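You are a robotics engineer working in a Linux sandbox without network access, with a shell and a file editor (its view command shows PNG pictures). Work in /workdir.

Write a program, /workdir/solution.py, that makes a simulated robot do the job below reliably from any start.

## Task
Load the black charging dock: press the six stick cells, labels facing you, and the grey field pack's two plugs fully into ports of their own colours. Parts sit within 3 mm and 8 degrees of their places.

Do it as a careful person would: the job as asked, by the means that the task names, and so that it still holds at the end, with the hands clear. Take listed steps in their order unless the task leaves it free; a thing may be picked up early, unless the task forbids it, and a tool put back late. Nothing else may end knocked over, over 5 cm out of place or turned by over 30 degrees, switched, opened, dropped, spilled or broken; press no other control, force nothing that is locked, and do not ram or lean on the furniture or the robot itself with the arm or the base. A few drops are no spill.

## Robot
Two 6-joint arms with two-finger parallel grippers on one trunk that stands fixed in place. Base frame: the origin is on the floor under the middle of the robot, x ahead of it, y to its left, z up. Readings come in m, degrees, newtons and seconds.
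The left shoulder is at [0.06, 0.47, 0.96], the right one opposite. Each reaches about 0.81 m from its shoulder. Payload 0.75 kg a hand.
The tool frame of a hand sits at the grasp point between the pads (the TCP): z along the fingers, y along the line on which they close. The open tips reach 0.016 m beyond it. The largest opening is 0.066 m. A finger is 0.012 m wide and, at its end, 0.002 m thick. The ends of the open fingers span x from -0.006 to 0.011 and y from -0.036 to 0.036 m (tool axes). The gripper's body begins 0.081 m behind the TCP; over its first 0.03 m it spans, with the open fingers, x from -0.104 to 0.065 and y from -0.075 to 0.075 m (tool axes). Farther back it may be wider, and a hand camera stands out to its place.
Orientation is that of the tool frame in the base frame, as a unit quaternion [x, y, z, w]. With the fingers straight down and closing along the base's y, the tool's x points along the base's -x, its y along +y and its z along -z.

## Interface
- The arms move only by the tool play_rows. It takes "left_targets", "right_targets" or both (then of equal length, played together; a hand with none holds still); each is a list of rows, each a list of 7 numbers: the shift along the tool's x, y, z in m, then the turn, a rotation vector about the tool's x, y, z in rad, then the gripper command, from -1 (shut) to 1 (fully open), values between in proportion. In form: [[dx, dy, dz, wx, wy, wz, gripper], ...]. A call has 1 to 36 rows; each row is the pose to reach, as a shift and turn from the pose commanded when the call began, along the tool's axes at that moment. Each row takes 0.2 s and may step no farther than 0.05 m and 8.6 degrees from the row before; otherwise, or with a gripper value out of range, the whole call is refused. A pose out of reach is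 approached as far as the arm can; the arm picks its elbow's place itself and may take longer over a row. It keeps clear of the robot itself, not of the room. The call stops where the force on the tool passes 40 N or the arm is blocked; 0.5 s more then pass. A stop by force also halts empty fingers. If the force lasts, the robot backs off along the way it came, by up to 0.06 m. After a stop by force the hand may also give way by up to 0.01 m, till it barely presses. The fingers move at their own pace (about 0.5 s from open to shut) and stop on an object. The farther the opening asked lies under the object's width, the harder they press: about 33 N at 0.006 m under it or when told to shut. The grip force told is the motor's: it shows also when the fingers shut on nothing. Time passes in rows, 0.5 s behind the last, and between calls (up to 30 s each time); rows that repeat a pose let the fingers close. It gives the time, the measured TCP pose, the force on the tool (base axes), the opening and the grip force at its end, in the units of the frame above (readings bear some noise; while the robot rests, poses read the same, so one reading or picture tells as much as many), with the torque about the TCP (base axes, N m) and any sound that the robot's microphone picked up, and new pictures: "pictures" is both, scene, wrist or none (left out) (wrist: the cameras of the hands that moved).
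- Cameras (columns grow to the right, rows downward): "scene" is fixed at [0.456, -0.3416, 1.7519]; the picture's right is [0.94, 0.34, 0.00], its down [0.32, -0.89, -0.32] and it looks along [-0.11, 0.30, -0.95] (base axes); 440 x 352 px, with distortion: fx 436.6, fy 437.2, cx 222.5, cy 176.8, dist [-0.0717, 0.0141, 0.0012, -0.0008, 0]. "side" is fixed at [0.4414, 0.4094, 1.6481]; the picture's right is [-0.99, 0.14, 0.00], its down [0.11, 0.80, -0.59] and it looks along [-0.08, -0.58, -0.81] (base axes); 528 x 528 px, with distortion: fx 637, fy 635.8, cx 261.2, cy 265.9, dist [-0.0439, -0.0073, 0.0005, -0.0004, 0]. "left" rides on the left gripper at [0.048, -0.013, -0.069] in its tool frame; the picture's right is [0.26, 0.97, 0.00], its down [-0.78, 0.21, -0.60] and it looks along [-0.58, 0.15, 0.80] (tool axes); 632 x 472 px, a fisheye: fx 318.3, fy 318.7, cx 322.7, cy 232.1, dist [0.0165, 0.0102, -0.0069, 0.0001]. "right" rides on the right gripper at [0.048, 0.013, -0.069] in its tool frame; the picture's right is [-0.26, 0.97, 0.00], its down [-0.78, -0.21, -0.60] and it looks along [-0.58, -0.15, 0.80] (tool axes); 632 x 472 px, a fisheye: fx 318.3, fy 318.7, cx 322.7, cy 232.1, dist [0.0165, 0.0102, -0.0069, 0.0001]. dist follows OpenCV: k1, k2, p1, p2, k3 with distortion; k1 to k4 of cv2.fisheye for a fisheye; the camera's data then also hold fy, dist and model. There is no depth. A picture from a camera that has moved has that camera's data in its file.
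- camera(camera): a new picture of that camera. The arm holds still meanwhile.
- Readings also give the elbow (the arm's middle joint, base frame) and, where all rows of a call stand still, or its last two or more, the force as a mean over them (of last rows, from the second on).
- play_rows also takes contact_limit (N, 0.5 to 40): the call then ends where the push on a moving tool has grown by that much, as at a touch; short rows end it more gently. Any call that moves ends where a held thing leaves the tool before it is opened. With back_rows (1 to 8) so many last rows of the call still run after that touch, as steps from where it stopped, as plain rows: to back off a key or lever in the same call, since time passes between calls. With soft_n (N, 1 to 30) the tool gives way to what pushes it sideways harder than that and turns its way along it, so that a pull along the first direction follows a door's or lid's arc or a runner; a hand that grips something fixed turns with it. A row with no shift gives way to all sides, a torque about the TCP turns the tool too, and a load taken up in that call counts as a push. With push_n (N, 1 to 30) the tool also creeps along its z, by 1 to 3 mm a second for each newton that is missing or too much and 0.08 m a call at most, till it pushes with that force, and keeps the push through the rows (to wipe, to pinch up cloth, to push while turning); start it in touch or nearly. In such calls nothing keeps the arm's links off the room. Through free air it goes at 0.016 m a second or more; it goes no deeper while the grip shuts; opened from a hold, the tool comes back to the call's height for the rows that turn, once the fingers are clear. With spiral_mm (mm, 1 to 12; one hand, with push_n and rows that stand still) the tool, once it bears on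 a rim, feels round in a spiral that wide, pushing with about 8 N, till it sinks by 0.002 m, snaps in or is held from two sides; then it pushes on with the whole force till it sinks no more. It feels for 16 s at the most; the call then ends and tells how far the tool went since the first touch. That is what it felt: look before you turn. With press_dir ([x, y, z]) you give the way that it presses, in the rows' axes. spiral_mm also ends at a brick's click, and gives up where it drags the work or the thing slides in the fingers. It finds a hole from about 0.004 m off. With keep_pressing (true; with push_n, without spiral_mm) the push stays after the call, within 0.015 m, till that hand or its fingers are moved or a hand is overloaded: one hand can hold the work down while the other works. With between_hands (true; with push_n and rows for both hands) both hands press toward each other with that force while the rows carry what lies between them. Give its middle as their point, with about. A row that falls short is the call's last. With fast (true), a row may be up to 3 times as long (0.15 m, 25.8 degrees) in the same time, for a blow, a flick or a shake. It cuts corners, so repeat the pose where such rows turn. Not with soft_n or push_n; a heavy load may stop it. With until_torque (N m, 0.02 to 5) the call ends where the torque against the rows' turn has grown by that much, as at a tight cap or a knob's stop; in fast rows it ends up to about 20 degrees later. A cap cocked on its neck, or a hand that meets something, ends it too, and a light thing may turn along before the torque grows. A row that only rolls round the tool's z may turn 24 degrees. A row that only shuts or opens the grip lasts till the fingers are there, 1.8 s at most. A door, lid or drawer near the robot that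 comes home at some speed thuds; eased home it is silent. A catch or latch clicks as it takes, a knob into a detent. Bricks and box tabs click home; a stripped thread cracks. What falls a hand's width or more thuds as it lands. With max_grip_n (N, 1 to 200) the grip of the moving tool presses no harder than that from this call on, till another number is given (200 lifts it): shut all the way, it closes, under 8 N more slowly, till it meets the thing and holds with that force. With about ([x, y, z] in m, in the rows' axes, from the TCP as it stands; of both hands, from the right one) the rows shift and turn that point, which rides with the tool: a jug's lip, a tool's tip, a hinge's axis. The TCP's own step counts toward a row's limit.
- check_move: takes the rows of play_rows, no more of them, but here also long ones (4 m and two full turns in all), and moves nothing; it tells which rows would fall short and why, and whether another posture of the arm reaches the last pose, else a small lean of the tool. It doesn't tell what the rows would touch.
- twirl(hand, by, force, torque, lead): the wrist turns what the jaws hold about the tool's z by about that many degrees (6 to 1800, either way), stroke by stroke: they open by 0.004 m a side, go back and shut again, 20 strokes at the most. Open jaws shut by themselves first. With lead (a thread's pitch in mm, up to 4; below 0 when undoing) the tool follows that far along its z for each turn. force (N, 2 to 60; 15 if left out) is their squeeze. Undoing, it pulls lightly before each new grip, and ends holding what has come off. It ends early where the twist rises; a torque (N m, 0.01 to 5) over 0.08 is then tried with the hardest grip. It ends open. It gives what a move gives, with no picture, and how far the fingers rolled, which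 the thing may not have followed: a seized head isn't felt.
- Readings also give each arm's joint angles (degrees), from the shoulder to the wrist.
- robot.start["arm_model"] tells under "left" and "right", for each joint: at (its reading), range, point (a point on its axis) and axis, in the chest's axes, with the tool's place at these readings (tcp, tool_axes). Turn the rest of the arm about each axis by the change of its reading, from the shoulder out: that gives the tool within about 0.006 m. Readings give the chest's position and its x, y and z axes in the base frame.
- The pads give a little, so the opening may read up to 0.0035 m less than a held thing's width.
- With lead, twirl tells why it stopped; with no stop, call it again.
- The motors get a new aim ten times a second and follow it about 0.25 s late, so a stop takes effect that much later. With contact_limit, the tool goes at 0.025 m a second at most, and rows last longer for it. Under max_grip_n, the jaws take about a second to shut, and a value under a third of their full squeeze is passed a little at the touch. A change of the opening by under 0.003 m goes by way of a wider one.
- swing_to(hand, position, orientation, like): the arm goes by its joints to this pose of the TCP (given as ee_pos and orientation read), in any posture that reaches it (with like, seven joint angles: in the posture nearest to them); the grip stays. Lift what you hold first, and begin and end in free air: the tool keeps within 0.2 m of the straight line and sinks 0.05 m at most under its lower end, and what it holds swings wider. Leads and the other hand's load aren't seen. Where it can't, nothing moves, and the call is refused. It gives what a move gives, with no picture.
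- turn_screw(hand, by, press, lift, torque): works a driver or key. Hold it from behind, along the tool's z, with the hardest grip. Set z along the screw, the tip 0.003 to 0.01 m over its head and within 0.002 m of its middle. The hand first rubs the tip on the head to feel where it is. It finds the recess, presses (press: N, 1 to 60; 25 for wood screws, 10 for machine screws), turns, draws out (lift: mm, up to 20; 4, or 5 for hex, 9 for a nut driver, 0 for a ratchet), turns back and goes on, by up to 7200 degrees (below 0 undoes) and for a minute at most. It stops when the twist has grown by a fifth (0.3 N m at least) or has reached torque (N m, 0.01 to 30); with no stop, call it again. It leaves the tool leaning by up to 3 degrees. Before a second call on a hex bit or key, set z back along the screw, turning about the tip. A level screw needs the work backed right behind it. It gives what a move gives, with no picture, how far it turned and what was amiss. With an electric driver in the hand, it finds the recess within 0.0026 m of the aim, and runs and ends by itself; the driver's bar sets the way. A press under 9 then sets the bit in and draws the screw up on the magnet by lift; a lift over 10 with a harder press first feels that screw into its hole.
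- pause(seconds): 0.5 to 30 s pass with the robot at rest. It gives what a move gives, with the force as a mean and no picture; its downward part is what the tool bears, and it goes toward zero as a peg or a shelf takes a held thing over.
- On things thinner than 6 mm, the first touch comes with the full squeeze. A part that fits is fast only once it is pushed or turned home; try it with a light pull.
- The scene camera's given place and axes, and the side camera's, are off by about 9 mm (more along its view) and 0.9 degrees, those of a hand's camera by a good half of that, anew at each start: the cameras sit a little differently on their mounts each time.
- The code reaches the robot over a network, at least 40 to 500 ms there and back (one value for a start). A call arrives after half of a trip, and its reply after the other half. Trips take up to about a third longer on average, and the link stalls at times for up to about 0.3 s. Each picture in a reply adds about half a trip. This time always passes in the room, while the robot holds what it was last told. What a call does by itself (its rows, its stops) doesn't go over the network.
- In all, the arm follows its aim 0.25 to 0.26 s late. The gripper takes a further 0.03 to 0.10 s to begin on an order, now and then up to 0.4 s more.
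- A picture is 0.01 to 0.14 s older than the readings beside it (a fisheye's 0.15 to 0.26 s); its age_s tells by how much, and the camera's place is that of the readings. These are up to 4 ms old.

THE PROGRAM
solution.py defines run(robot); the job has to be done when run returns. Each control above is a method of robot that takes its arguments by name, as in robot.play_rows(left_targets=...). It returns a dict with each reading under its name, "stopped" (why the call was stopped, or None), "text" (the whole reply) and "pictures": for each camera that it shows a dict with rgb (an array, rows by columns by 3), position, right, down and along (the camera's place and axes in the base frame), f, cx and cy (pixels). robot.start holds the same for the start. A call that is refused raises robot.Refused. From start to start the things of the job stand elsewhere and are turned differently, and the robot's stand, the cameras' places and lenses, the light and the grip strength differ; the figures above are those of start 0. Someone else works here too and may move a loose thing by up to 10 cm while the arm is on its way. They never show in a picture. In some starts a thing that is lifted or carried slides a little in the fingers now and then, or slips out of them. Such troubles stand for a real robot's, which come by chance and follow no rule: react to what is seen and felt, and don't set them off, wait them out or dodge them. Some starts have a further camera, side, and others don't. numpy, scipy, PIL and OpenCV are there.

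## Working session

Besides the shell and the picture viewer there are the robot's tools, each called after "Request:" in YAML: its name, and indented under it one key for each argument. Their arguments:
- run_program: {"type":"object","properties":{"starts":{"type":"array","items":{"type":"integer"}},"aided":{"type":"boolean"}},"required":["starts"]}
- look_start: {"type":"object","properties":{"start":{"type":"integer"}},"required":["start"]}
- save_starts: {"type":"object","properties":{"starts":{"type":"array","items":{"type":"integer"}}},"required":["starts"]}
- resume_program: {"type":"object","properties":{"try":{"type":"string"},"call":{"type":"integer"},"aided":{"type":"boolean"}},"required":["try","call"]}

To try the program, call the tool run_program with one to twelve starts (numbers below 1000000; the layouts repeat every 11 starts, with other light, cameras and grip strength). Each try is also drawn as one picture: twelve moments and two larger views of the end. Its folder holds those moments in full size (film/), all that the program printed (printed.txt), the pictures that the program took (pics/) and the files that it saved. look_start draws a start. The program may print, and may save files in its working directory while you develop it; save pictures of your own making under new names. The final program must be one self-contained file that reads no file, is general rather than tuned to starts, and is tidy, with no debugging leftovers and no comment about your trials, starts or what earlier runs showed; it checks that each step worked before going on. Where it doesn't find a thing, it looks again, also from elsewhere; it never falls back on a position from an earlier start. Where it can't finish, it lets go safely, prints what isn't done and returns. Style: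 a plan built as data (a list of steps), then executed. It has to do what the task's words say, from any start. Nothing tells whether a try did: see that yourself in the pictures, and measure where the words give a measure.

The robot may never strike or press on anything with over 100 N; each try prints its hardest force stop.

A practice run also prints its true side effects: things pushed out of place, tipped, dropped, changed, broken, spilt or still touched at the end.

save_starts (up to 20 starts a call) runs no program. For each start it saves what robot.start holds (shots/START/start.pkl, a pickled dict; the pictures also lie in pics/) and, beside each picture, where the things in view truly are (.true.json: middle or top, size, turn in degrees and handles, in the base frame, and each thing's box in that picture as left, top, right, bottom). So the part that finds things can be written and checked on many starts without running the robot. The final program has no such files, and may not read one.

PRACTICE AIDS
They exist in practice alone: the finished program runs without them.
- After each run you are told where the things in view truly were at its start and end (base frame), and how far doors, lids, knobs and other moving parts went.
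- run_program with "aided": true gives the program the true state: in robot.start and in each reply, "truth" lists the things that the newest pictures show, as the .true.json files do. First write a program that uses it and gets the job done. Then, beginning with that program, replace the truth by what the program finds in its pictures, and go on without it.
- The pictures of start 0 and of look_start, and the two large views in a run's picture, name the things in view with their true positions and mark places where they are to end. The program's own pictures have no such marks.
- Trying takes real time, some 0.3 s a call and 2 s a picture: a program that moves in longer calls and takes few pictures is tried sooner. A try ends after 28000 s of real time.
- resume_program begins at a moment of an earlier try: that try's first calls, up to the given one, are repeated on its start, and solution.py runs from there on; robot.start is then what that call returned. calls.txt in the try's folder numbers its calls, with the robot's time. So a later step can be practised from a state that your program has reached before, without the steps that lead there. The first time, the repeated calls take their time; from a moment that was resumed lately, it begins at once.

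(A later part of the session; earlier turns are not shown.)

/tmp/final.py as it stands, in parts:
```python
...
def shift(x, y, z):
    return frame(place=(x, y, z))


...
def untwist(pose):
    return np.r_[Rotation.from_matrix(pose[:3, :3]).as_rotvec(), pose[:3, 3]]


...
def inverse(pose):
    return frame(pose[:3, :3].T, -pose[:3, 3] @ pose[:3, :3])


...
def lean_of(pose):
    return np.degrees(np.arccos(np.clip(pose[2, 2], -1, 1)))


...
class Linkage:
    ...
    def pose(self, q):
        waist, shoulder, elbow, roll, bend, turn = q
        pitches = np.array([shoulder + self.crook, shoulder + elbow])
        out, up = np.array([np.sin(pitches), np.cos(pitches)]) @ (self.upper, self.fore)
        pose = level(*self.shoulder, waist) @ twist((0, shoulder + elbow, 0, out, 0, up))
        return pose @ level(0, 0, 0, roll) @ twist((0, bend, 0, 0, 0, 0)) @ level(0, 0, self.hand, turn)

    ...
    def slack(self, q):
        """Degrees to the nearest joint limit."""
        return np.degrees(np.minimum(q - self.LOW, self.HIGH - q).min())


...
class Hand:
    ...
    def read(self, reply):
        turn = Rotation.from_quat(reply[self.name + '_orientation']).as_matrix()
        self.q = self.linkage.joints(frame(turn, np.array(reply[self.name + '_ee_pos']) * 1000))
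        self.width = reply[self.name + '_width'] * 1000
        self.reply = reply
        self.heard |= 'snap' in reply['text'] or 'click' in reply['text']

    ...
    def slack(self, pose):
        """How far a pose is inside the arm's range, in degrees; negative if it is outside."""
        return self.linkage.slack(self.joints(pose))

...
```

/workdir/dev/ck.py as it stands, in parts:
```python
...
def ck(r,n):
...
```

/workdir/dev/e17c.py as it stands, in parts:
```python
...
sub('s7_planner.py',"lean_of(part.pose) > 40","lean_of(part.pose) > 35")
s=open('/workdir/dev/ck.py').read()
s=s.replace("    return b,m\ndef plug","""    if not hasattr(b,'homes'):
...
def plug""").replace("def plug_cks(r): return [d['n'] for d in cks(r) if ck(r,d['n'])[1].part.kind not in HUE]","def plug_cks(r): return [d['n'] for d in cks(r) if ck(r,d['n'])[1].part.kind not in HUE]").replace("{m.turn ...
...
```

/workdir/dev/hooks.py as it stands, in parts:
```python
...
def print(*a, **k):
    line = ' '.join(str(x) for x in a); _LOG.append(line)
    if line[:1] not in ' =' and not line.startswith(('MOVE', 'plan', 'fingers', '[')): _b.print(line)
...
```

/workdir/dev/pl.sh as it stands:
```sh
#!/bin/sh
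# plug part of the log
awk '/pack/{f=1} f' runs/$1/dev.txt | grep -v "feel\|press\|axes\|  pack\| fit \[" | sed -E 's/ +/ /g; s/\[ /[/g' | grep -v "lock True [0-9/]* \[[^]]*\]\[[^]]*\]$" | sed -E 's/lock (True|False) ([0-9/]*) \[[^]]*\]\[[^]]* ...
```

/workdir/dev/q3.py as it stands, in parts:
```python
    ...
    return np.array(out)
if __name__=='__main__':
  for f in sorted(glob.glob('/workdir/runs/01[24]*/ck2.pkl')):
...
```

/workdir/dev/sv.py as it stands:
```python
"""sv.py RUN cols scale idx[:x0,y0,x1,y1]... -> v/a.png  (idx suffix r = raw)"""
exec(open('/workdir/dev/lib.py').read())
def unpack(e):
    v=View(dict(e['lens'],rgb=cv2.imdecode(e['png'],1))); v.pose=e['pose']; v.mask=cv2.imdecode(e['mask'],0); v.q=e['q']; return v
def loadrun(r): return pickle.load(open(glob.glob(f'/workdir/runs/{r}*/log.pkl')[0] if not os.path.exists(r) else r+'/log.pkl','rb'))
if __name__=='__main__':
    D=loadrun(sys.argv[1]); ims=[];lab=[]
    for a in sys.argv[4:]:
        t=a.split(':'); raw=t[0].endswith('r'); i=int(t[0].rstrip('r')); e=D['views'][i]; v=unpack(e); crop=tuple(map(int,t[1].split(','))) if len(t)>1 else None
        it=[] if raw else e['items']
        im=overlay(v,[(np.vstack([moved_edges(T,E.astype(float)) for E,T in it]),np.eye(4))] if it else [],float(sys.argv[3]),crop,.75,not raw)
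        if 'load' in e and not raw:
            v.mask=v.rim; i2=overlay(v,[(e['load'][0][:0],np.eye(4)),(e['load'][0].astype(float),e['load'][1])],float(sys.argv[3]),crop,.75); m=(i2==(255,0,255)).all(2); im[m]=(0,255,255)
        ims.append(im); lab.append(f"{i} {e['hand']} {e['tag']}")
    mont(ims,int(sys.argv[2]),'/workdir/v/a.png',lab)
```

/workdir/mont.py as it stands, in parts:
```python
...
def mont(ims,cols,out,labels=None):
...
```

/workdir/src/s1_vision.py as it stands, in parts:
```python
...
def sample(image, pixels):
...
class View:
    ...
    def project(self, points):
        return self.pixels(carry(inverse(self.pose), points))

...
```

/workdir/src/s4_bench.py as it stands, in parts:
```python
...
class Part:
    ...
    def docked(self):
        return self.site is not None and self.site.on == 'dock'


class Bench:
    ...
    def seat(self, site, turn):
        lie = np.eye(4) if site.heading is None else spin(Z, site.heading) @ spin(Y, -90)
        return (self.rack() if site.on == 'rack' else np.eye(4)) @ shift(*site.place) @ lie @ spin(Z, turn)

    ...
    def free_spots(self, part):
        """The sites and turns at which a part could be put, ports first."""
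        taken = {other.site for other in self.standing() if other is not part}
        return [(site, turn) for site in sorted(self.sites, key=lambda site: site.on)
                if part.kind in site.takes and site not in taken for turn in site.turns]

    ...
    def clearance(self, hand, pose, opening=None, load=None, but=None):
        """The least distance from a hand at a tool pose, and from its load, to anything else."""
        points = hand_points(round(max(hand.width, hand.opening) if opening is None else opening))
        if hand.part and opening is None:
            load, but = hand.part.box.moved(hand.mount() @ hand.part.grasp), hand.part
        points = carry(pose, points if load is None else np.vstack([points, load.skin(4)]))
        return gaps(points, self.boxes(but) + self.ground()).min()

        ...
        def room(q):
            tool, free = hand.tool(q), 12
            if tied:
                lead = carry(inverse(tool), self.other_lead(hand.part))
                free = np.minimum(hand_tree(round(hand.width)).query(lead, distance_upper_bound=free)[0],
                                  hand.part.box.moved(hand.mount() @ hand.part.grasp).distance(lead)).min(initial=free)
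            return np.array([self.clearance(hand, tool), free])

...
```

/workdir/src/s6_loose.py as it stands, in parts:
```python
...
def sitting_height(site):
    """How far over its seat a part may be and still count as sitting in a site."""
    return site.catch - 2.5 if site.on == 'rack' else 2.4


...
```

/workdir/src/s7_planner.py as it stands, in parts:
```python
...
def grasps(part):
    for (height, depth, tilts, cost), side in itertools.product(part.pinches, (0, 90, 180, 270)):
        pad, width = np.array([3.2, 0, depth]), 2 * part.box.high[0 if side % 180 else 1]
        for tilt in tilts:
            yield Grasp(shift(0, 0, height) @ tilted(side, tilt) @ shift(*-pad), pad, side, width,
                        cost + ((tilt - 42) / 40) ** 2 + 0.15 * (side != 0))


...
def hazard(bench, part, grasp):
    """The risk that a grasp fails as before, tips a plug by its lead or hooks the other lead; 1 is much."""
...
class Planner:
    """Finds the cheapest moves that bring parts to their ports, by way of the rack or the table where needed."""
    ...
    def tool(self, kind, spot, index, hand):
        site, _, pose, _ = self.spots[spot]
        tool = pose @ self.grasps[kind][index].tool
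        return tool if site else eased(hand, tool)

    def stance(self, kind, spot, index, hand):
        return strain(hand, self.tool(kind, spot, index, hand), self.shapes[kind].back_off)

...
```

```bash
cd /workdir; cat > dev/why3.py <<'E'
"""why3.py RUN:call:plug[:leadidx] : checkpoint + poses of a later find_plugs"""
exec(open('/workdir/dev/ck.py').read())
def later(r,c,li=-1):
    b,m=ck(r,c); D=loadrun(r); _,poses,leads=D['leads'][li]
    for p,T,l in zip(b.plugs,poses,leads):
        if p.docked(): p.lead=l; continue
        p.pose,p.lead,p.site=T,l,None
        if T is None: continue
        for site, turn in b.free_spots(p):
            off = untwist(inverse(b.seat(site, turn)) @ T)
            if np.linalg.norm(off[3:5]) < 2.5 and off[5] < sitting_height(site) and np.linalg.norm(off[:3]) < (0.4 if site.on == 'rack' else 0.2): p.site,p.turn=site,turn
    return b
if __name__=='__main__':
  for a in sys.argv[1:]:
    r,c,k,*li=a.split(':'); b=later(r,int(c),int(li[0]) if li else -1); p=b.plugs[int(k)]
    print(a,p.kind,p.site and p.site.name,'nose',p.pose[:3,3].round(),'x',p.pose[:3,0].round(2),'y',p.pose[:3,1].round(2),'z',p.pose[:3,2].round(2),'bench',b.calibration.state[:2].round())
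    P=Planner(b,[p]); src=P.start[P.parts.index(p)]
    for i,g in enumerate(P.grasps[p.kind]):
        tilt=round(180-lean_of(g.tool)); tool=p.pose@g.tool
        sl=[round(min(h.slack(t) for t in (tool,tool@shift(0,0,-70),shift(0,0,30)@tool))) for h in b.hands]
        cl=b.clearance(b.hands[0],tool,g.width+10,but=p)
        goals=[ (P.spots[j][0].name[4:9]+str(P.spots[j][1]),''.join(h.name[0] for h in b.hands if P.stance(p.kind,j,i,h)<np.inf)) for j in P.goals if P.spots[j][0].on!='table' and P.room(p.kind,j,i,4)[0]<np.inf]
        if cl>-3 and tilt%10==0 or cl>-3 and tilt>35: print('  s',g.side,'t',tilt,'d',g.pad[2],'slack',sl,'clear',round(cl,1),'hz',round(hazard(b,p,g),2),round(P.room(p.kind,src,i,10)[0],1),[x for x in goals if x[1]])
E
python3 dev/why3.py 018_start55:501:1; dev/pl.sh 018_start58 | grep -v "confirm 0.[5-9]\|grasp error\|^plan 1 0" | cut -c1-140
```

```text
018_start55:501:1 white the narrow spare slot nose [-135.  216.   20.] x [-0.93 -0.01 -0.36] y [ 0.01 -1.   -0.01] z [-0.36 -0.02  0.93] bench [ 571. -172.]
  s 0 t 0 d 10.0 slack [-5, 30] clear 5.2 hz 1.23 5.1 []
  s 0 t 10 d 10.0 slack [-5, 26] clear 5.7 hz 0.95 3.9 [('narro0', 'l')]
  s 0 t 20 d 10.0 slack [-5, 1] clear 6.3 hz 0.49 2.1 [('narro0', 'l')]
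  s 0 t 30 d 10.0 slack [-5, -5] clear 5.7 hz 0.08 0.4 [('narro0', 'l')]
  s 0 t 40 d 10.0 slack [-5, -5] clear 5.1 hz 0.0 0.1 [('narro0', 'rl')]
  s 0 t 45 d 10.0 slack [-5, -5] clear 4.9 hz 0.0 0.2 [('narro0', 'rl')]
  s 0 t 50 d 10.0 slack [-5, -5] clear 4.7 hz 0.0 0.2 [('white0', 'l'), ('narro0', 'rl')]
  s 0 t 55 d 10.0 slack [-5, -6] clear 4.6 hz 0.0 0.2 [('white0', 'l'), ('narro0', 'rl')]
  s 90 t 0 d 10.0 slack [-5, 30] clear 2.6 hz 0.96 4.1 []
  s 90 t 10 d 10.0 slack [-5, 36] clear 2.0 hz 1.08 4.6 [('narro180', 'l')]
  s 90 t 20 d 10.0 slack [-5, 29] clear 1.5 hz 1.01 inf [('narro180', 'l')]
  s 90 t 30 d 10.0 slack [-5, 18] clear 1.1 hz 0.84 inf [('narro0', 'r'), ('narro180', 'l')]
  s 90 t 40 d 10.0 slack [-5, 11] clear 1.0 hz 0.67 inf [('narro0', 'r'), ('narro180', 'l')]
  s 90 t 45 d 10.0 slack [-8, 11] clear 1.0 hz 0.66 inf [('narro0', 'r'), ('narro180', 'l')]
  s 90 t 50 d 10.0 slack [-11, 13] clear 1.0 hz 0.69 inf [('narro0', 'r'), ('narro180', 'l')]
  s 90 t 55 d 10.0 slack [-15, 18] clear 1.2 hz 0.74 inf [('narro180', 'l')]
  s 180 t 0 d 10.0 slack [-5, 30] clear 5.0 hz 1.12 4.6 []
  s 180 t 10 d 10.0 slack [15, 33] clear 4.6 hz 1.32 5.5 [('narro180', 'l')]
  s 180 t 20 d 10.0 slack [19, 34] clear 4.5 hz 1.25 5.2 [('narro180', 'l')]
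  s 180 t 30 d 10.0 slack [20, 34] clear 4.7 hz 1.15 4.8 [('narro180', 'l')]
  s 180 t 40 d 10.0 slack [19, 33] clear 5.1 hz 0.9 3.7 [('narro180', 'rl')]
  s 180 t 45 d 10.0 slack [19, 31] clear 3.5 hz 0.75 3.2 [('narro180', 'rl')]
  s 270 t 0 d 10.0 slack [-5, 26] clear 2.6 hz 1.03 4.4 []
  s 270 t 10 d 10.0 slack [20, 23] clear 1.9 hz 1.04 4.5 [('narro0', 'l')]
  s 270 t 20 d 10.0 slack [27, -5] clear 1.4 hz 0.97 inf [('narro0', 'l')]
  s 270 t 30 d 10.0 slack [25, -5] clear 1.1 hz 0.91 inf [('narro0', 'l'), ('narro180', 'r')]
  s 270 t 40 d 10.0 slack [16, -5] clear 1.0 hz 0.69 inf [('narro0', 'l'), ('narro180', 'r')]
  s 270 t 45 d 10.0 slack [13, -8] clear 1.0 hz 0.5 inf [('narro0', 'l'), ('narro180', 'r')]
  s 270 t 50 d 10.0 slack [14, -10] clear 0.0 hz 0.3 inf [('narro0', 'l'), ('narro180', 'r')]
  s 0 t 45 d 15.0 slack [-5, -5] clear 9.5 hz 0.0 0.0 [('narro0', 'rl')]
  s 0 t 55 d 15.0 slack [-5, -6] clear 8.8 hz 0.0 0.0 [('white0', 'rl'), ('narro0', 'rl')]
  s 0 t 62 d 15.0 slack [-7, -9] clear 8.3 hz 0.0 0.0 [('white0', 'rl'), ('narro0', 'rl')]
  s 0 t 70 d 15.0 slack [-10, -12] clear 6.4 hz 0.15 0.7 []
  s 90 t 45 d 15.0 slack [-9, 11] clear 4.3 hz 0.63 2.7 [('narro0', 'r'), ('narro180', 'l')]
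  s 90 t 55 d 15.0 slack [-15, 18] clear 3.9 hz 0.73 3.1 [('narro180', 'l')]
  s 90 t 62 d 15.0 slack [-19, 25] clear 1.2 hz 0.72 inf [('narro180', 'l')]
  s 180 t 45 d 15.0 slack [19, 32] clear 5.5 hz 0.62 2.6 [('narro180', 'rl')]
  s 270 t 45 d 15.0 slack [14, -8] clear 4.2 hz 0.38 1.7 [('narro0', 'l'), ('narro180', 'r')]
 seek yellow plug 0.88 [-96.2 240.46 -1.02]
 study yellow plug 0.8 0.12 (array([-96.39, 240.12, -0.8 ]), 0, 77)
 seek white plug 0.73 [-94.75 274.51 -0.26]
 study white plug 0.74 0.0 (array([-95.01, 274.12, -0.92]), 1, 95)
plan 3 4.58
== yellow plug the wide spare slot call 364 right side 0 tilt 25 10.0 10 hazard 0.0 t 766.0
 width 14.6
 [v70 c379] right True load [36]/[39] [-0.33 -0.45 -0.05][0.07 0. 0.01] at [-98.13 237.28 16.33]
 [v71 c382] right True load [35]/[40] [-0.07 -0.14 -0.2 ][0.01 -0.11 -0.01] at [-135.81 184.62 40.49]
 [v72 c384] right True load [39]/[40] [-0.29 -0.16 -0. ][0.07 -0.11 -0.14] at [-135.2 182.23 27.19]
 study yellow plug 0.83 0.08 (array([-136.14, 181.51, 20.44]), 21, 1)
 study white plug 0.71 0.0 (array([-94.36, 273.12, 0.8 ]), 11, -103)
plan 2 1.78
== yellow plug the yellow port call 424 right side 0 tilt 55 10.0 10 hazard 0.0 t 961.9
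 width 14.6
 [v83 c439] right True load [40]/[46] [-0.64 -1.15 0.71][0.61 0.02 -0.17] at [-135.71 180.94 44.24]
 [v84 c441] right True load [41]/[46] [-0.38 -0.21 0.39][0.13 0.17 -0.34] at [-1.65 151.84 47.89]
 [v85 c443] right True load [33]/[46] [-0.44 0.05 0.5 ][0.25 0.26 -0.45] at [-1.01 151.57 35.32]
 !! c459 play_rows None ['heard: snap']
 seated yellow plug the yellow port 0.68 [0.02 0.1 0.35] 1.9
 study white plug 0.4 0.02 (array([-84.08, 240.17, 4.6 ]), 27, 54)
 study white plug 0.38 0.01 (array([-60.3 , 230.43, 10.98]), 54, -164)
 study white plug 0.38 0.0 (array([-67.43, 228.51, 14.92]), 65, -168)
 seek white plug 0.77 [-96.16 230.96 3.37]
 study white plug 0.68 0.0 (array([-96.03, 230.8 , 3.14]), 56, 124)
== white plug pull call 527 left side 0 tilt 86 8.0 16 hazard 0.19 t 1366.3
 width 0.2
 [v110 c564] left False
 study white plug 0.51 0.0 (array([-119.66, 263.38, 4.54]), 80, -99)
 study white plug 0.56 0.0 (array([-117.33, 258.92, 3.46]), 92, 113)
 study white plug 0.52 0.0 (array([-117.06, 258.83, 3.44]), 93, -66)
plan 3 13.68
== white plug the narrow spare slot call 576 left side 180 tilt 62 15.0 10 hazard 0.94 t 1602.8
 width 14.0
 [v118 c589] left True load [14]/[48] [0.11 -0.21 -0.14][-0.31 0.1 -0.21] at [-116.65 260.61 32.13]
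 [v119 c592] left True load [23]/[50] [0.1 -0.2 -0.08][0.5 -0.58 0.59] at [-136.14 215.32 38.92]
 [v120 c594] left False load [17]/[48] [0.21 0.32 -0.29][-0.65 0.16 -0.5 ] at [-136.7 217.13 28.93]
 [v121 c622] left False load [21]/[48] [0.43 0.33 -0.4 ][-0.14 -0.55 0. ] at [-136.51 213.45 26.67]
 [v122 c650] left False load [20]/[48] [0.41 -0.02 -0.35][-0.15 -0.62 -0.14] at [-136.87 214.82 26.59]
 [v123 c678] left False load [36]/[56] [0.02 -14.25 0.23][-3.54 0.01 6.19] at [-126.68 216.22 28.31]
 [v124 c680] left True load [31]/[55] [0.04 0.13 -0.29][0.11 0.09 -0.45] at [-136.62 217.53 38.34]
 [v125 c682] left True load [28]/[55] [0.09 -0.45 -0.32][0.25 0.05 -0.25] at [-136.5 217.2 22.81]
 study white plug 0.55 0.0 (array([-145.3 , 216.63, 39.83]), 146, -176)
 study white plug 0.58 0.01 (array([-145.55, 216.64, 39.66]), 147, 4)
 study white plug 0.55 0.0 (array([-145.45, 216.65, 39.88]), 147, 4)
plan 4 22.0
== white plug the table call 730 left side 180 tilt 110 15.0 10 hazard 1.11 t 1957.5
 width 0.0
Setback: the fingers missed the white plug.
 study white plug 0.63 0.0 (array([-156.67, 202.97, 16.38]), 125, 103)
plan 4 17.64
== white plug the table call 767 left side 0 tilt 110 15.0 6 hazard 0.02 t 2105.5
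 width 14.1
 [v146 c782] left True load [14]/[47] [0.05 -0.01 0.36][-0.33 0.46 -0.62] at [-161.41 201.62 44.38]
 study white plug 0.69 0.0 (array([-157.63, 328.44, 2.42]), 88, 148)
plan 4 16.27
== white plug the table call 812 left side 180 tilt 90 15.0 10 hazard 0.0 t 2286.7
 [v153 c815] left False
 [v154 c817] left False
 width 14.1
 [v155 c824] left False load [16]/[47] [-0.19 0.57 -0.11][-2.26 -0.11 -0.2 ] at [-154.37 327.08 30.81]
 study white plug 0.59 0.0 (array([-160.06, 318.9 , 7.61]), 103, 77)
 study white plug 0.57 0.0 (array([-160.09, 318.95, 7.61]), 103, 76)
 [v165 c862] left False
 study white plug 0.55 0.0 (array([-160.02, 318.88, 7.55]), 103, -104)
plan 4 22.65
== white plug the table call 862 left side 180 tilt 110 15.0 6 hazard 0.93 t 2476.0
 [v166 c865] left False
 [v167 c867] left False
 width 14.3
 [v168 c874] left False load [14]/[45] [0.13 1.14 -0.04][-0.24 0.21 0.03] at [-159.06 319.48 39.14]
 study white plug 0.55 0.0 (array([-168.61, 316.84, 3.75]), 90, -118)
 study white plug 0.53 0.0 (array([-168.46, 317.06, 3.89]), 91, -118)
 [v178 c911] left False
 study white plug 0.56 0.0 (array([-168.42, 316.96, 3.8 ]), 90, -117)
plan 3 12.78
== white plug the narrow spare slot call 911 left side 180 tilt 62 15.0 10 hazard 0.89 t 2674.8
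 [v179 c914] left False
 [v180 c916] left False
 confirm 0.31 [0.08 0.01 -0.08 0.04 -2.88 -1.45]
 confirm wide 0.48 [0.15 -0.04 0.12 -2.73 -2.85 -5.22]
 width 1.1
Setback: the fingers missed the white plug.
Could not dock the plugs: dev time cap.
Traceback (most recent call last):
 File "solution.py", line 2077, in attempt
 step(bench)
 ~~~~^^^^^^^
 File "solution.py", line 2054, in dock_plugs
 dock(bench, bench.plugs, load_plugs)
 ~~~~^^^^^^^^^^^^^^^^^^^^^^^^^^^^^^^^
 File "solution.py", line 2044, in dock
 load(bench)
 ~~~~^^^^^^^
 File "solution.py", line 2008, in load_plugs
 find_plugs(bench)
 ~~~~~~~~~~^^^^^^^
 File "solution.py", line 1452, in find_plugs
 seek(bench, plug)
 ~~~~^^^^^^^^^^^^^
 File "solution.py", line 1430, in seek
 if last_seen is not None and study(bench, part, last_seen):
 ~~~~~^^^^^^^^^^^^^^^^^^^^^^^^
 File "solution.py", line 1402, in study
 views += glances(bench, middle, sights)
 ~~~~~~~^^^^^^^^^^^^^^^^^^^^^^^
 File "solution.py", line 1389, in glances
 views = [glance(bench, target, *sight) for sight in sights]
 ~~~~~~^^^^^^^^^^^^^^^^^^^^^^^
 File "solution.py", line 1244, in glance
 bench.travel(hand, pose)
 ~~~~~~~~~~~~^^^^^^^^^^^^
 File "solution.py", line 1051, in travel
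 if not hand.go([first, first, *between, above, above, goal]):
 ~~~~~~~^^^^^^^^^^^^^^^^^^^^^^^^^^^^^^^^^^^^^^^^^^^^^^
 File "solution.py", line 797, in go
 return self.play(aims + aims[-1:], pace, **options)
 ~~~~~~~~~^^^^^^^^^^^^^^^^^^^^^^^^^^^^^^^^^^^
 File "solution.py", line 2142, in _play_hook
 ok = _play(self, aims, pace, **o)
 File "solution.py", line 780, in play
 self.read(self.robot.play_rows(**{self.name + '_targets': rows}, **options))
 ~~~~~~~~~~~~~~~~~~~~^^^^^^^^^^^^^^^^^^^^^^^^^^^^^^^^^^^^^^^^^^^^^
 File "solution.py", line 2154, in call
 if r.get('time_s', 0) > DEV.get('cap', 2800): raise RuntimeError('dev time cap')
 ^^^^^^^^^^^^^^^^^^^^^^^^^^^^^^^^^^
RuntimeError: dev time cap

Could not dock the plugs: dev time cap.
Traceback (most recent call last):
 File "solution.py", line 2077, in attempt
 step(bench)
 ~~~~^^^^^^^
 File "solution.py", line 2054, in dock_plugs
 dock(bench, bench.plugs, load_plugs)
 ~~~~^^^^^^^^^^^^^^^^^^^^^^^^^^^^^^^^
 File "solution.py", line 2044, in dock
 load(bench)
 ~~~~^^^^^^^
 File "solution.py", line 2008, in load_plugs
 find_plugs(bench)
 ~~~~~~~~~~^^^^^^^
 File "solution.py", line 1449, in find_plugs
 bench.views += glances(bench, plug.pose[:3, 3] + (-20, 20, 40), [(-60, 35, 190), (0, 45, 190)])
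 ~~~~~~~^^^^^^^^^^^^^^^^^^^^^^^^^^^^^^^^^^^^^^^^^^^^^^^^^^^^^^^^^^^^^^^^^^^^^^^^^
 File "solution.py", line 1389, in glances
 views = [glance(bench, target, *sight) for sight in sights]
 ~~~~~~^^^^^^^^^^^^^^^^^^^^^^^
 File "solution.py", line 1244, in glance
 bench.travel(hand, pose)
 ~~~~~~~~~~~~^^^^^^^^^^^^
 File "solution.py", line 1051, in travel
 if not hand.go([first, first, *between, above, above, goal]):
 ~~~~~~~^^^^^^^^^^^^^^^^^^^^^^^^^^^^^^^^^^^^^^^^^^^^^^
 File "solution.py", line 797, in go
 return self.play(aims + aims[-1:], pace, **options)
 ~~~~~~~~~^^^^^^^^^^^^^^^^^^^^^^^^^^^^^^^^^^^
 File "solution.py", line 2142, in _play_hook
 ok = _play(self, aims, pace, **o)
 File "solution.py", line 780, in play
 self.read(self.robot.play_rows(**{self.name + '_targets': rows}, **options))
 ~~~~~~~~~~~~~~~~~~~~^^^^^^^^^^^^^^^^^^^^^^^^^^^^^^^^^^^^^^^^^^^^^
 File "solution.py", line 2154, in call
 if r.get('time_s', 0) > DEV.get('cap', 2800): raise RuntimeError('dev time cap')
 ^^^^^^^^^^^^^^^^^^^^^^^^^^^^^^^^^^
RuntimeError: dev time cap

Could not clear the hands: dev time cap.
Traceback (most recent call last):
 File "solution.py", line 2077, in attempt
 step(bench)
 ~~~~^^^^^^^
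 File "solution.py", line 2060, in clear_hands
 bench.park(hand)
 ~~~~~~~~~~^^^^^^
 File "solution.py", line 1059, in park
 self.travel(hand, rest)
 ~~~~~~~~~~~^^^^^^^^^^^^
 File "solution.py", line 1051, in travel
 if not hand.go([first, first, *between, above, above, goal]):
 ~~~~~~~^^^^^^^^^^^^^^^^^^^^^^^^^^^^^^^^^^^^^^^^^^^^^^
 File "solution.py", line 797, in go
 return self.play(aims + aims[-1:], pace, **options)
 ~~~~~~~~~^^^^^^^^^^^^^^^^^^^^^^^^^^^^^^^^^^^
 File "solution.py", line 2142, in _play_hook
 ok = _play(self, aims, pace, **o)
 File "solution.py", line 780, in play
 self.read(self.robot.play_rows(**{self.name + '_targets': rows}, **options))
 ~~~~~~~~~~~~~~~~~~~~^^^^^^^^^^^^^^^^^^^^^^^^^^^^^^^^^^^^^^^^^^^^^
 File "solution.py", line 2154, in call
 if r.get('time_s', 0) > DEV.get('cap', 2800): raise RuntimeError('dev time cap')
 ^^^^^^^^^^^^^^^^^^^^^^^^^^^^^^^^^^
RuntimeError: dev time cap

Could not clear the hands: dev time cap.
Traceback (most recent call last):
 File "solution.py", line 2077, in attempt
 step(bench)
 ~~~~^^^^^^^
 File "solution.py", line 2060, in clear_hands
 bench.park(hand)
 ~~~~~~~~~~^^^^^^
 File "solution.py", line 1059, in park
 self.travel(hand, rest)
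 ~~~~~~~~~~~^^^^^^^^^^^^
 File "solution.py", line 1051, in travel
 if not hand.go([first, first, *between, above, above, goal]):
 ~~~~~~~^^^^^^^^^^^^^^^^^^^^^^^^^^^^^^^^^^^^^^^^^^^^^^
 File "solution.py", line 797, in go
 return self.play(aims + aims[-1:], pace, **options)
 ~~~~~~~~~^^^^^^^^^^^^^^^^^^^^^^^^^^^^^^^^^^^
 File "solution.py", line 2142, in _play_hook
 ok = _play(self, aims, pace, **o)
 File "solution.py", line 780, in play
 self.read(self.robot.play_rows(**{self.name + '_targets': rows}, **options))
 ~~~~~~~~~~~~~~~~~~~~^^^^^^^^^^^^^^^^^^^^^^^^^^^^^^^^^^^^^^^^^^^^^
 File "solution.py", line 2154, in call
 if r.get('time_s', 0) > DEV.get('cap', 2800): raise RuntimeError('dev time cap')
 ^^^^^^^^^^^^^^^^^^^^^^^^^^^^^^^^^^
RuntimeError: dev time cap

Not docked: white plug.
calls 947 views 185 cpu 531 MB 678
```

```bash
cd /workdir; sed -i 's|^awk .*runs/$1/dev.txt |awk '"'"'/^Could not/{exit} /pack/{f=1} f'"'"' runs/$1/dev.txt |' dev/pl.sh; cat > dev/st.py <<'E'
"""st.py cols RUN:stage[,stage..] : one top view (the steepest picture) of each find_plugs round, with traced leads"""
exec(open('/workdir/dev/ck.py').read())
ims=[];lab=[]
for a in sys.argv[2:]:
    r,ks=a.split(':'); D=loadrun(r)
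    for k in (range(len(D['leads'])) if ks=='' else map(int,ks.split(','))):
        calls,poses,leads=D['leads'][k]
        E=[e for e in D['views'] if e['call'] in calls]
        e=max(E,key=lambda e:-e['pose'][2,2]-0.004*np.linalg.norm(e['pose'][:2,3]-(-110,250))); v=unpack(e)
        xs,ys=np.meshgrid(np.arange(360,110,-.5),np.arange(50,-200,-.5)); P=np.stack([ys,xs,0*xs+15],-1)
        im=sample(v.image,v.project(P))[...,2::-1].astype(np.uint8).copy()
        def px(Q):
            eye=v.pose[:3,3]; Q=eye+(Q-eye)*((15-eye[2])/(Q[:,2]-eye[2]))[:,None]; return np.c_[(360-Q[:,1])*2,(50-Q[:,0])*2].round().astype(int)
        for l,c in zip(leads,((0,255,255),(255,255,0))):
            for q in px(l[::3]) if len(l) else []: cv2.circle(im,tuple(q),1,c,-1)
        ims.append(im); lab.append(f"{r[4:]} {k} "+' '.join('-' if T is None else str(round(lean_of(T))) for T in poses))
mont(ims,int(sys.argv[1]),'/workdir/v/a.png',lab)
E
python3 dev/st.py 4 018_start55:0,1,2,4 018_start58:0,1,2,3 017_start54:
```

```text
(no output)
```

View /workdir/v/a.png

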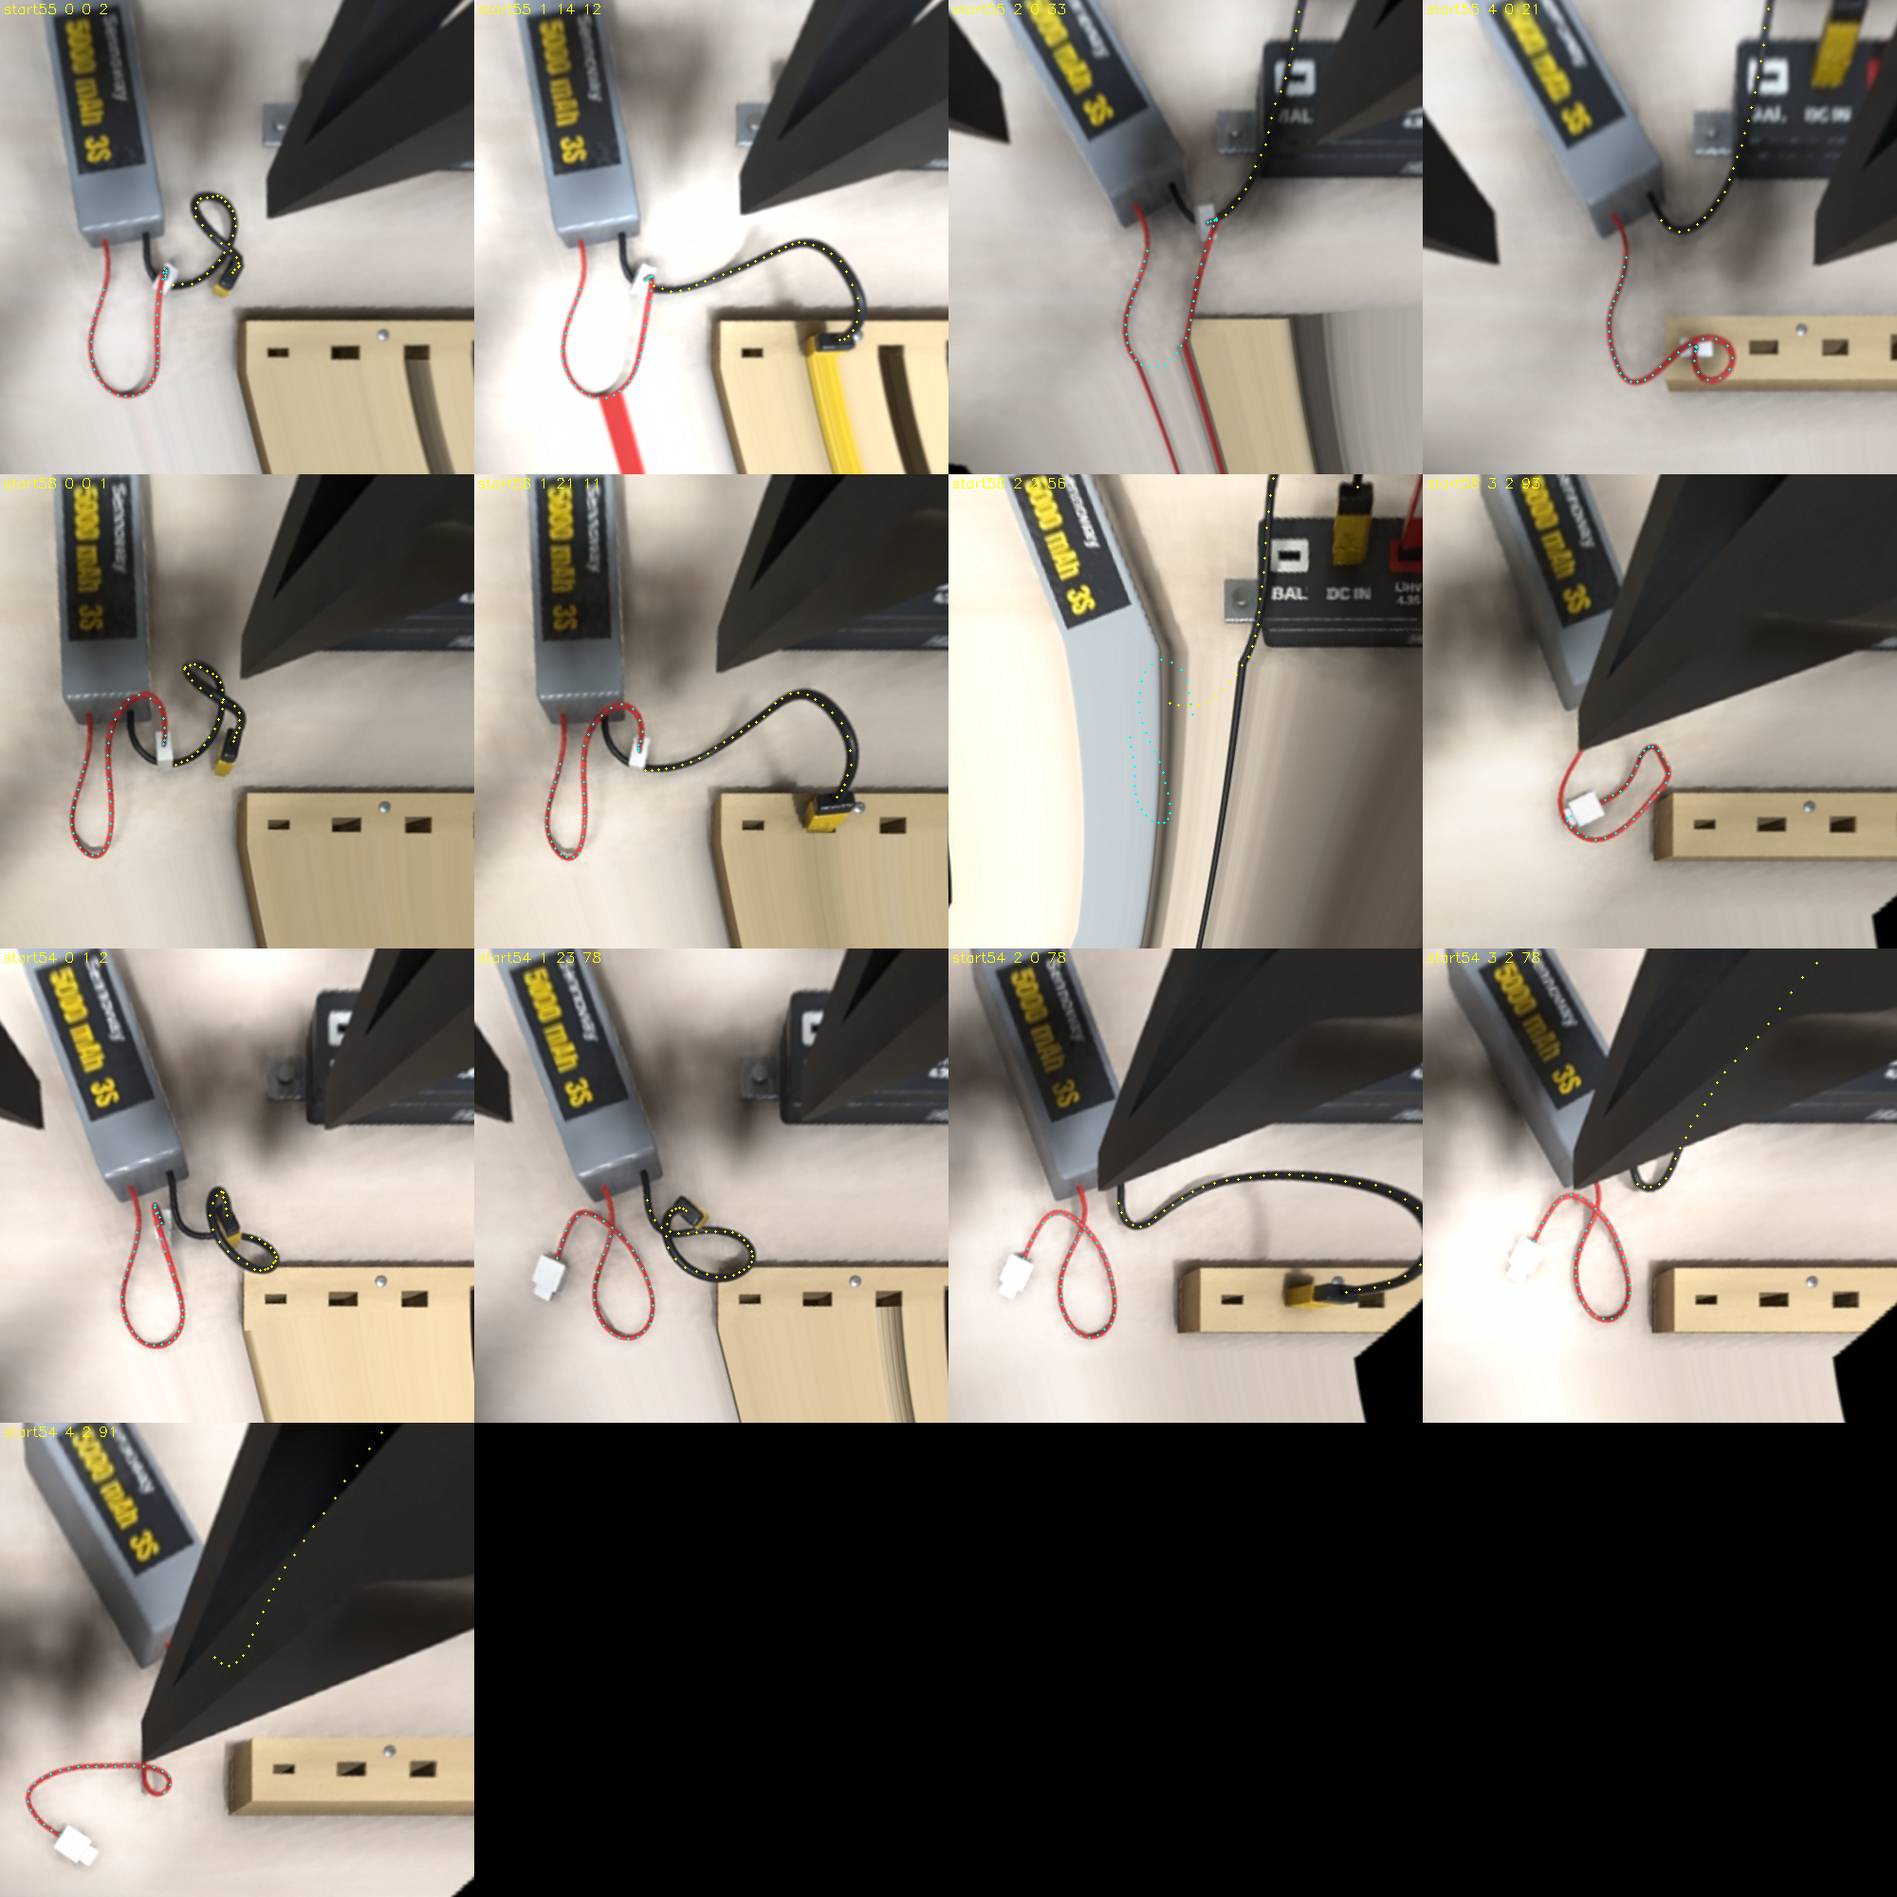

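```bash
cd /workdir; for r in 017_start46 017_start47 017_start49 017_start52 017_start53 017_start54 018_start55 018_start56 018_start58 018_start59 018_start61 018_start62 016_start33 016_start36; do s=${r#*start}; echo "$r L$((s%11)): $(grep '^==.*plug\|^Setback' runs/$r/dev.txt | sed -E 's/== +//; s/ plug//; s/the //g; s/ spare slot//; s/(yellow|white) port/PORT/; s/call [0-9]+ //; s/ight|eft//; s/side /s/; s/tilt /t/; s/\.0 / /; s/ [0-9]+ hazard / h/; s/ t [0-9.]+$//; s/Setback: /!/; s/yellow/Y/; s/white/W/' | tr '\n' '|')"; done; sed -i 's/np.arange(360,110,-.5),np.arange(50,-200,-.5)/np.arange(360,130,-.75),np.arange(30,-200,-.75)/; s/np.c_\[(360-Q\[:,1\])\*2,(50-Q\[:,0\])\*2\]/np.c_[(360-Q[:,1])\/.75,(30-Q[:,0])\/.75]/' dev/st.py; python3 dev/st.py 5 017_start52: 018_start56:0 017_start46:0 018_start59:0 017_start49:0 018_start61:0 018_start62:0 017_start53:0,1,2 018_start59:1,2
```

```text
017_start46 L2: Y PORT l s270 t45 10 h0.0|W pull l s0 t65 8 h0.03|W PORT l s90 t40 10 h0.5|
017_start47 L3: Y wide r s0 t30 10 h0.0|Y PORT r s0 t55 10 h0.0|W pull l s0 t117 8 h0.07|W narrow l s180 t55 10 h0.06|W narrow l s90 t50 10 h0.35|W PORT r s180 t50 10 h0.32|
017_start49 L5: !blue cell does not sit in blue port 1.|Y wide l s0 t30 10 h0.01|Y PORT r s0 t50 10 h0.64|W pull l s0 t78 8 h0.01|W narrow r s180 t62 15 h0.82|W PORT l s90 t50 10 h0.05|
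017_start52 L8: Y wide r s180 t40 10 h0.0|W PORT r s180 t50 10 h1.36|Y wide r s180 t10 10 h0.02|Y PORT r s0 t50 10 h0.0|
017_start53 L9: Y wide l s0 t30 10 h0.83|Y PORT r s0 t55 10 h0.0|W pull l s0 t90 8 h0.0|W table l s0 t90 15 h1.09|!fingers missed W.|W pull l s0 t106 8 h0.01|W PORT l s0 t55 10 h0.42|!W lies badly in hand.|W PORT r s0 t45 15 h1.28|
017_start54 L10: W pull l s0 t52 8 h0.02|Y wide l s0 t15 10 h0.0|Y PORT r s0 t55 10 h0.0|W table l s0 t90 15 h0.0|W PORT l s0 t55 15 h0.0|
018_start55 L0: Y wide r s0 t40 10 h0.0|Y PORT r s0 t55 10 h0.0|W narrow l s270 t5 10 h0.7|!W is not where it was.|W narrow l s90 t62 15 h0.01|
018_start56 L1: W pull l s0 t51 8 h0.11|Y wide l s90 t15 10 h0.19|Y PORT l s270 t45 10 h0.0|W PORT l s180 t55 15 h0.0|
018_start58 L3: Y wide r s0 t25 10 h0.0|Y PORT r s0 t55 10 h0.0|W pull l s0 t86 8 h0.19|W narrow l s180 t62 15 h0.94|W table l s180 t110 15 h1.11|!fingers missed W.|W table l s0 t110 15 h0.02|W table l s180 t90 15 h0.0|W table l s180 t110 15 h0.93|W narrow l s180 t62 15 h0.89|!fingers missed W.|
018_start59 L4: Y PORT l s0 t45 10 h0.0|W PORT l s180 t55 10 h0.67|!W is not where it was.|W table l s0 t90 15 h0.95|!fingers missed W.|W table l s180 t110 15 h0.86|W PORT l s0 t55 10 h0.47|
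018_start61 L6: Y wide l s0 t30 10 h0.0|Y PORT l s270 t50 10 h0.0|W PORT l s180 t45 10 h0.22|
018_start62 L7: Y wide l s0 t20 10 h0.0|Y PORT l s0 t50 10 h0.0|W PORT l s270 t40 10 h0.0|
016_start33 L0: Y wide r s0 t40 10 h0.0|!Y does not sit in wide.|Y PORT r s0 t55 10 h0.0|W pull l s0 t52 8 h0.89|W PORT l s0 t55 15 h0.0|
016_start36 L3: Y wide l s270 t40 10 h0.0|!Y does not sit in wide.|Y pull r s0 t38 8 h0.0|W pull r s0 t54 8 h0.06|Y pull l s0 t62 8 h0.04|W pull l s0 t68 8 h0.02|Y pull l s0 t32 8 h0.02|Y pull l s0 t22 8 h0.0|Y pull l s0 t4 8 h0.0|Y pull l s0 t60 8 h0.04|
```

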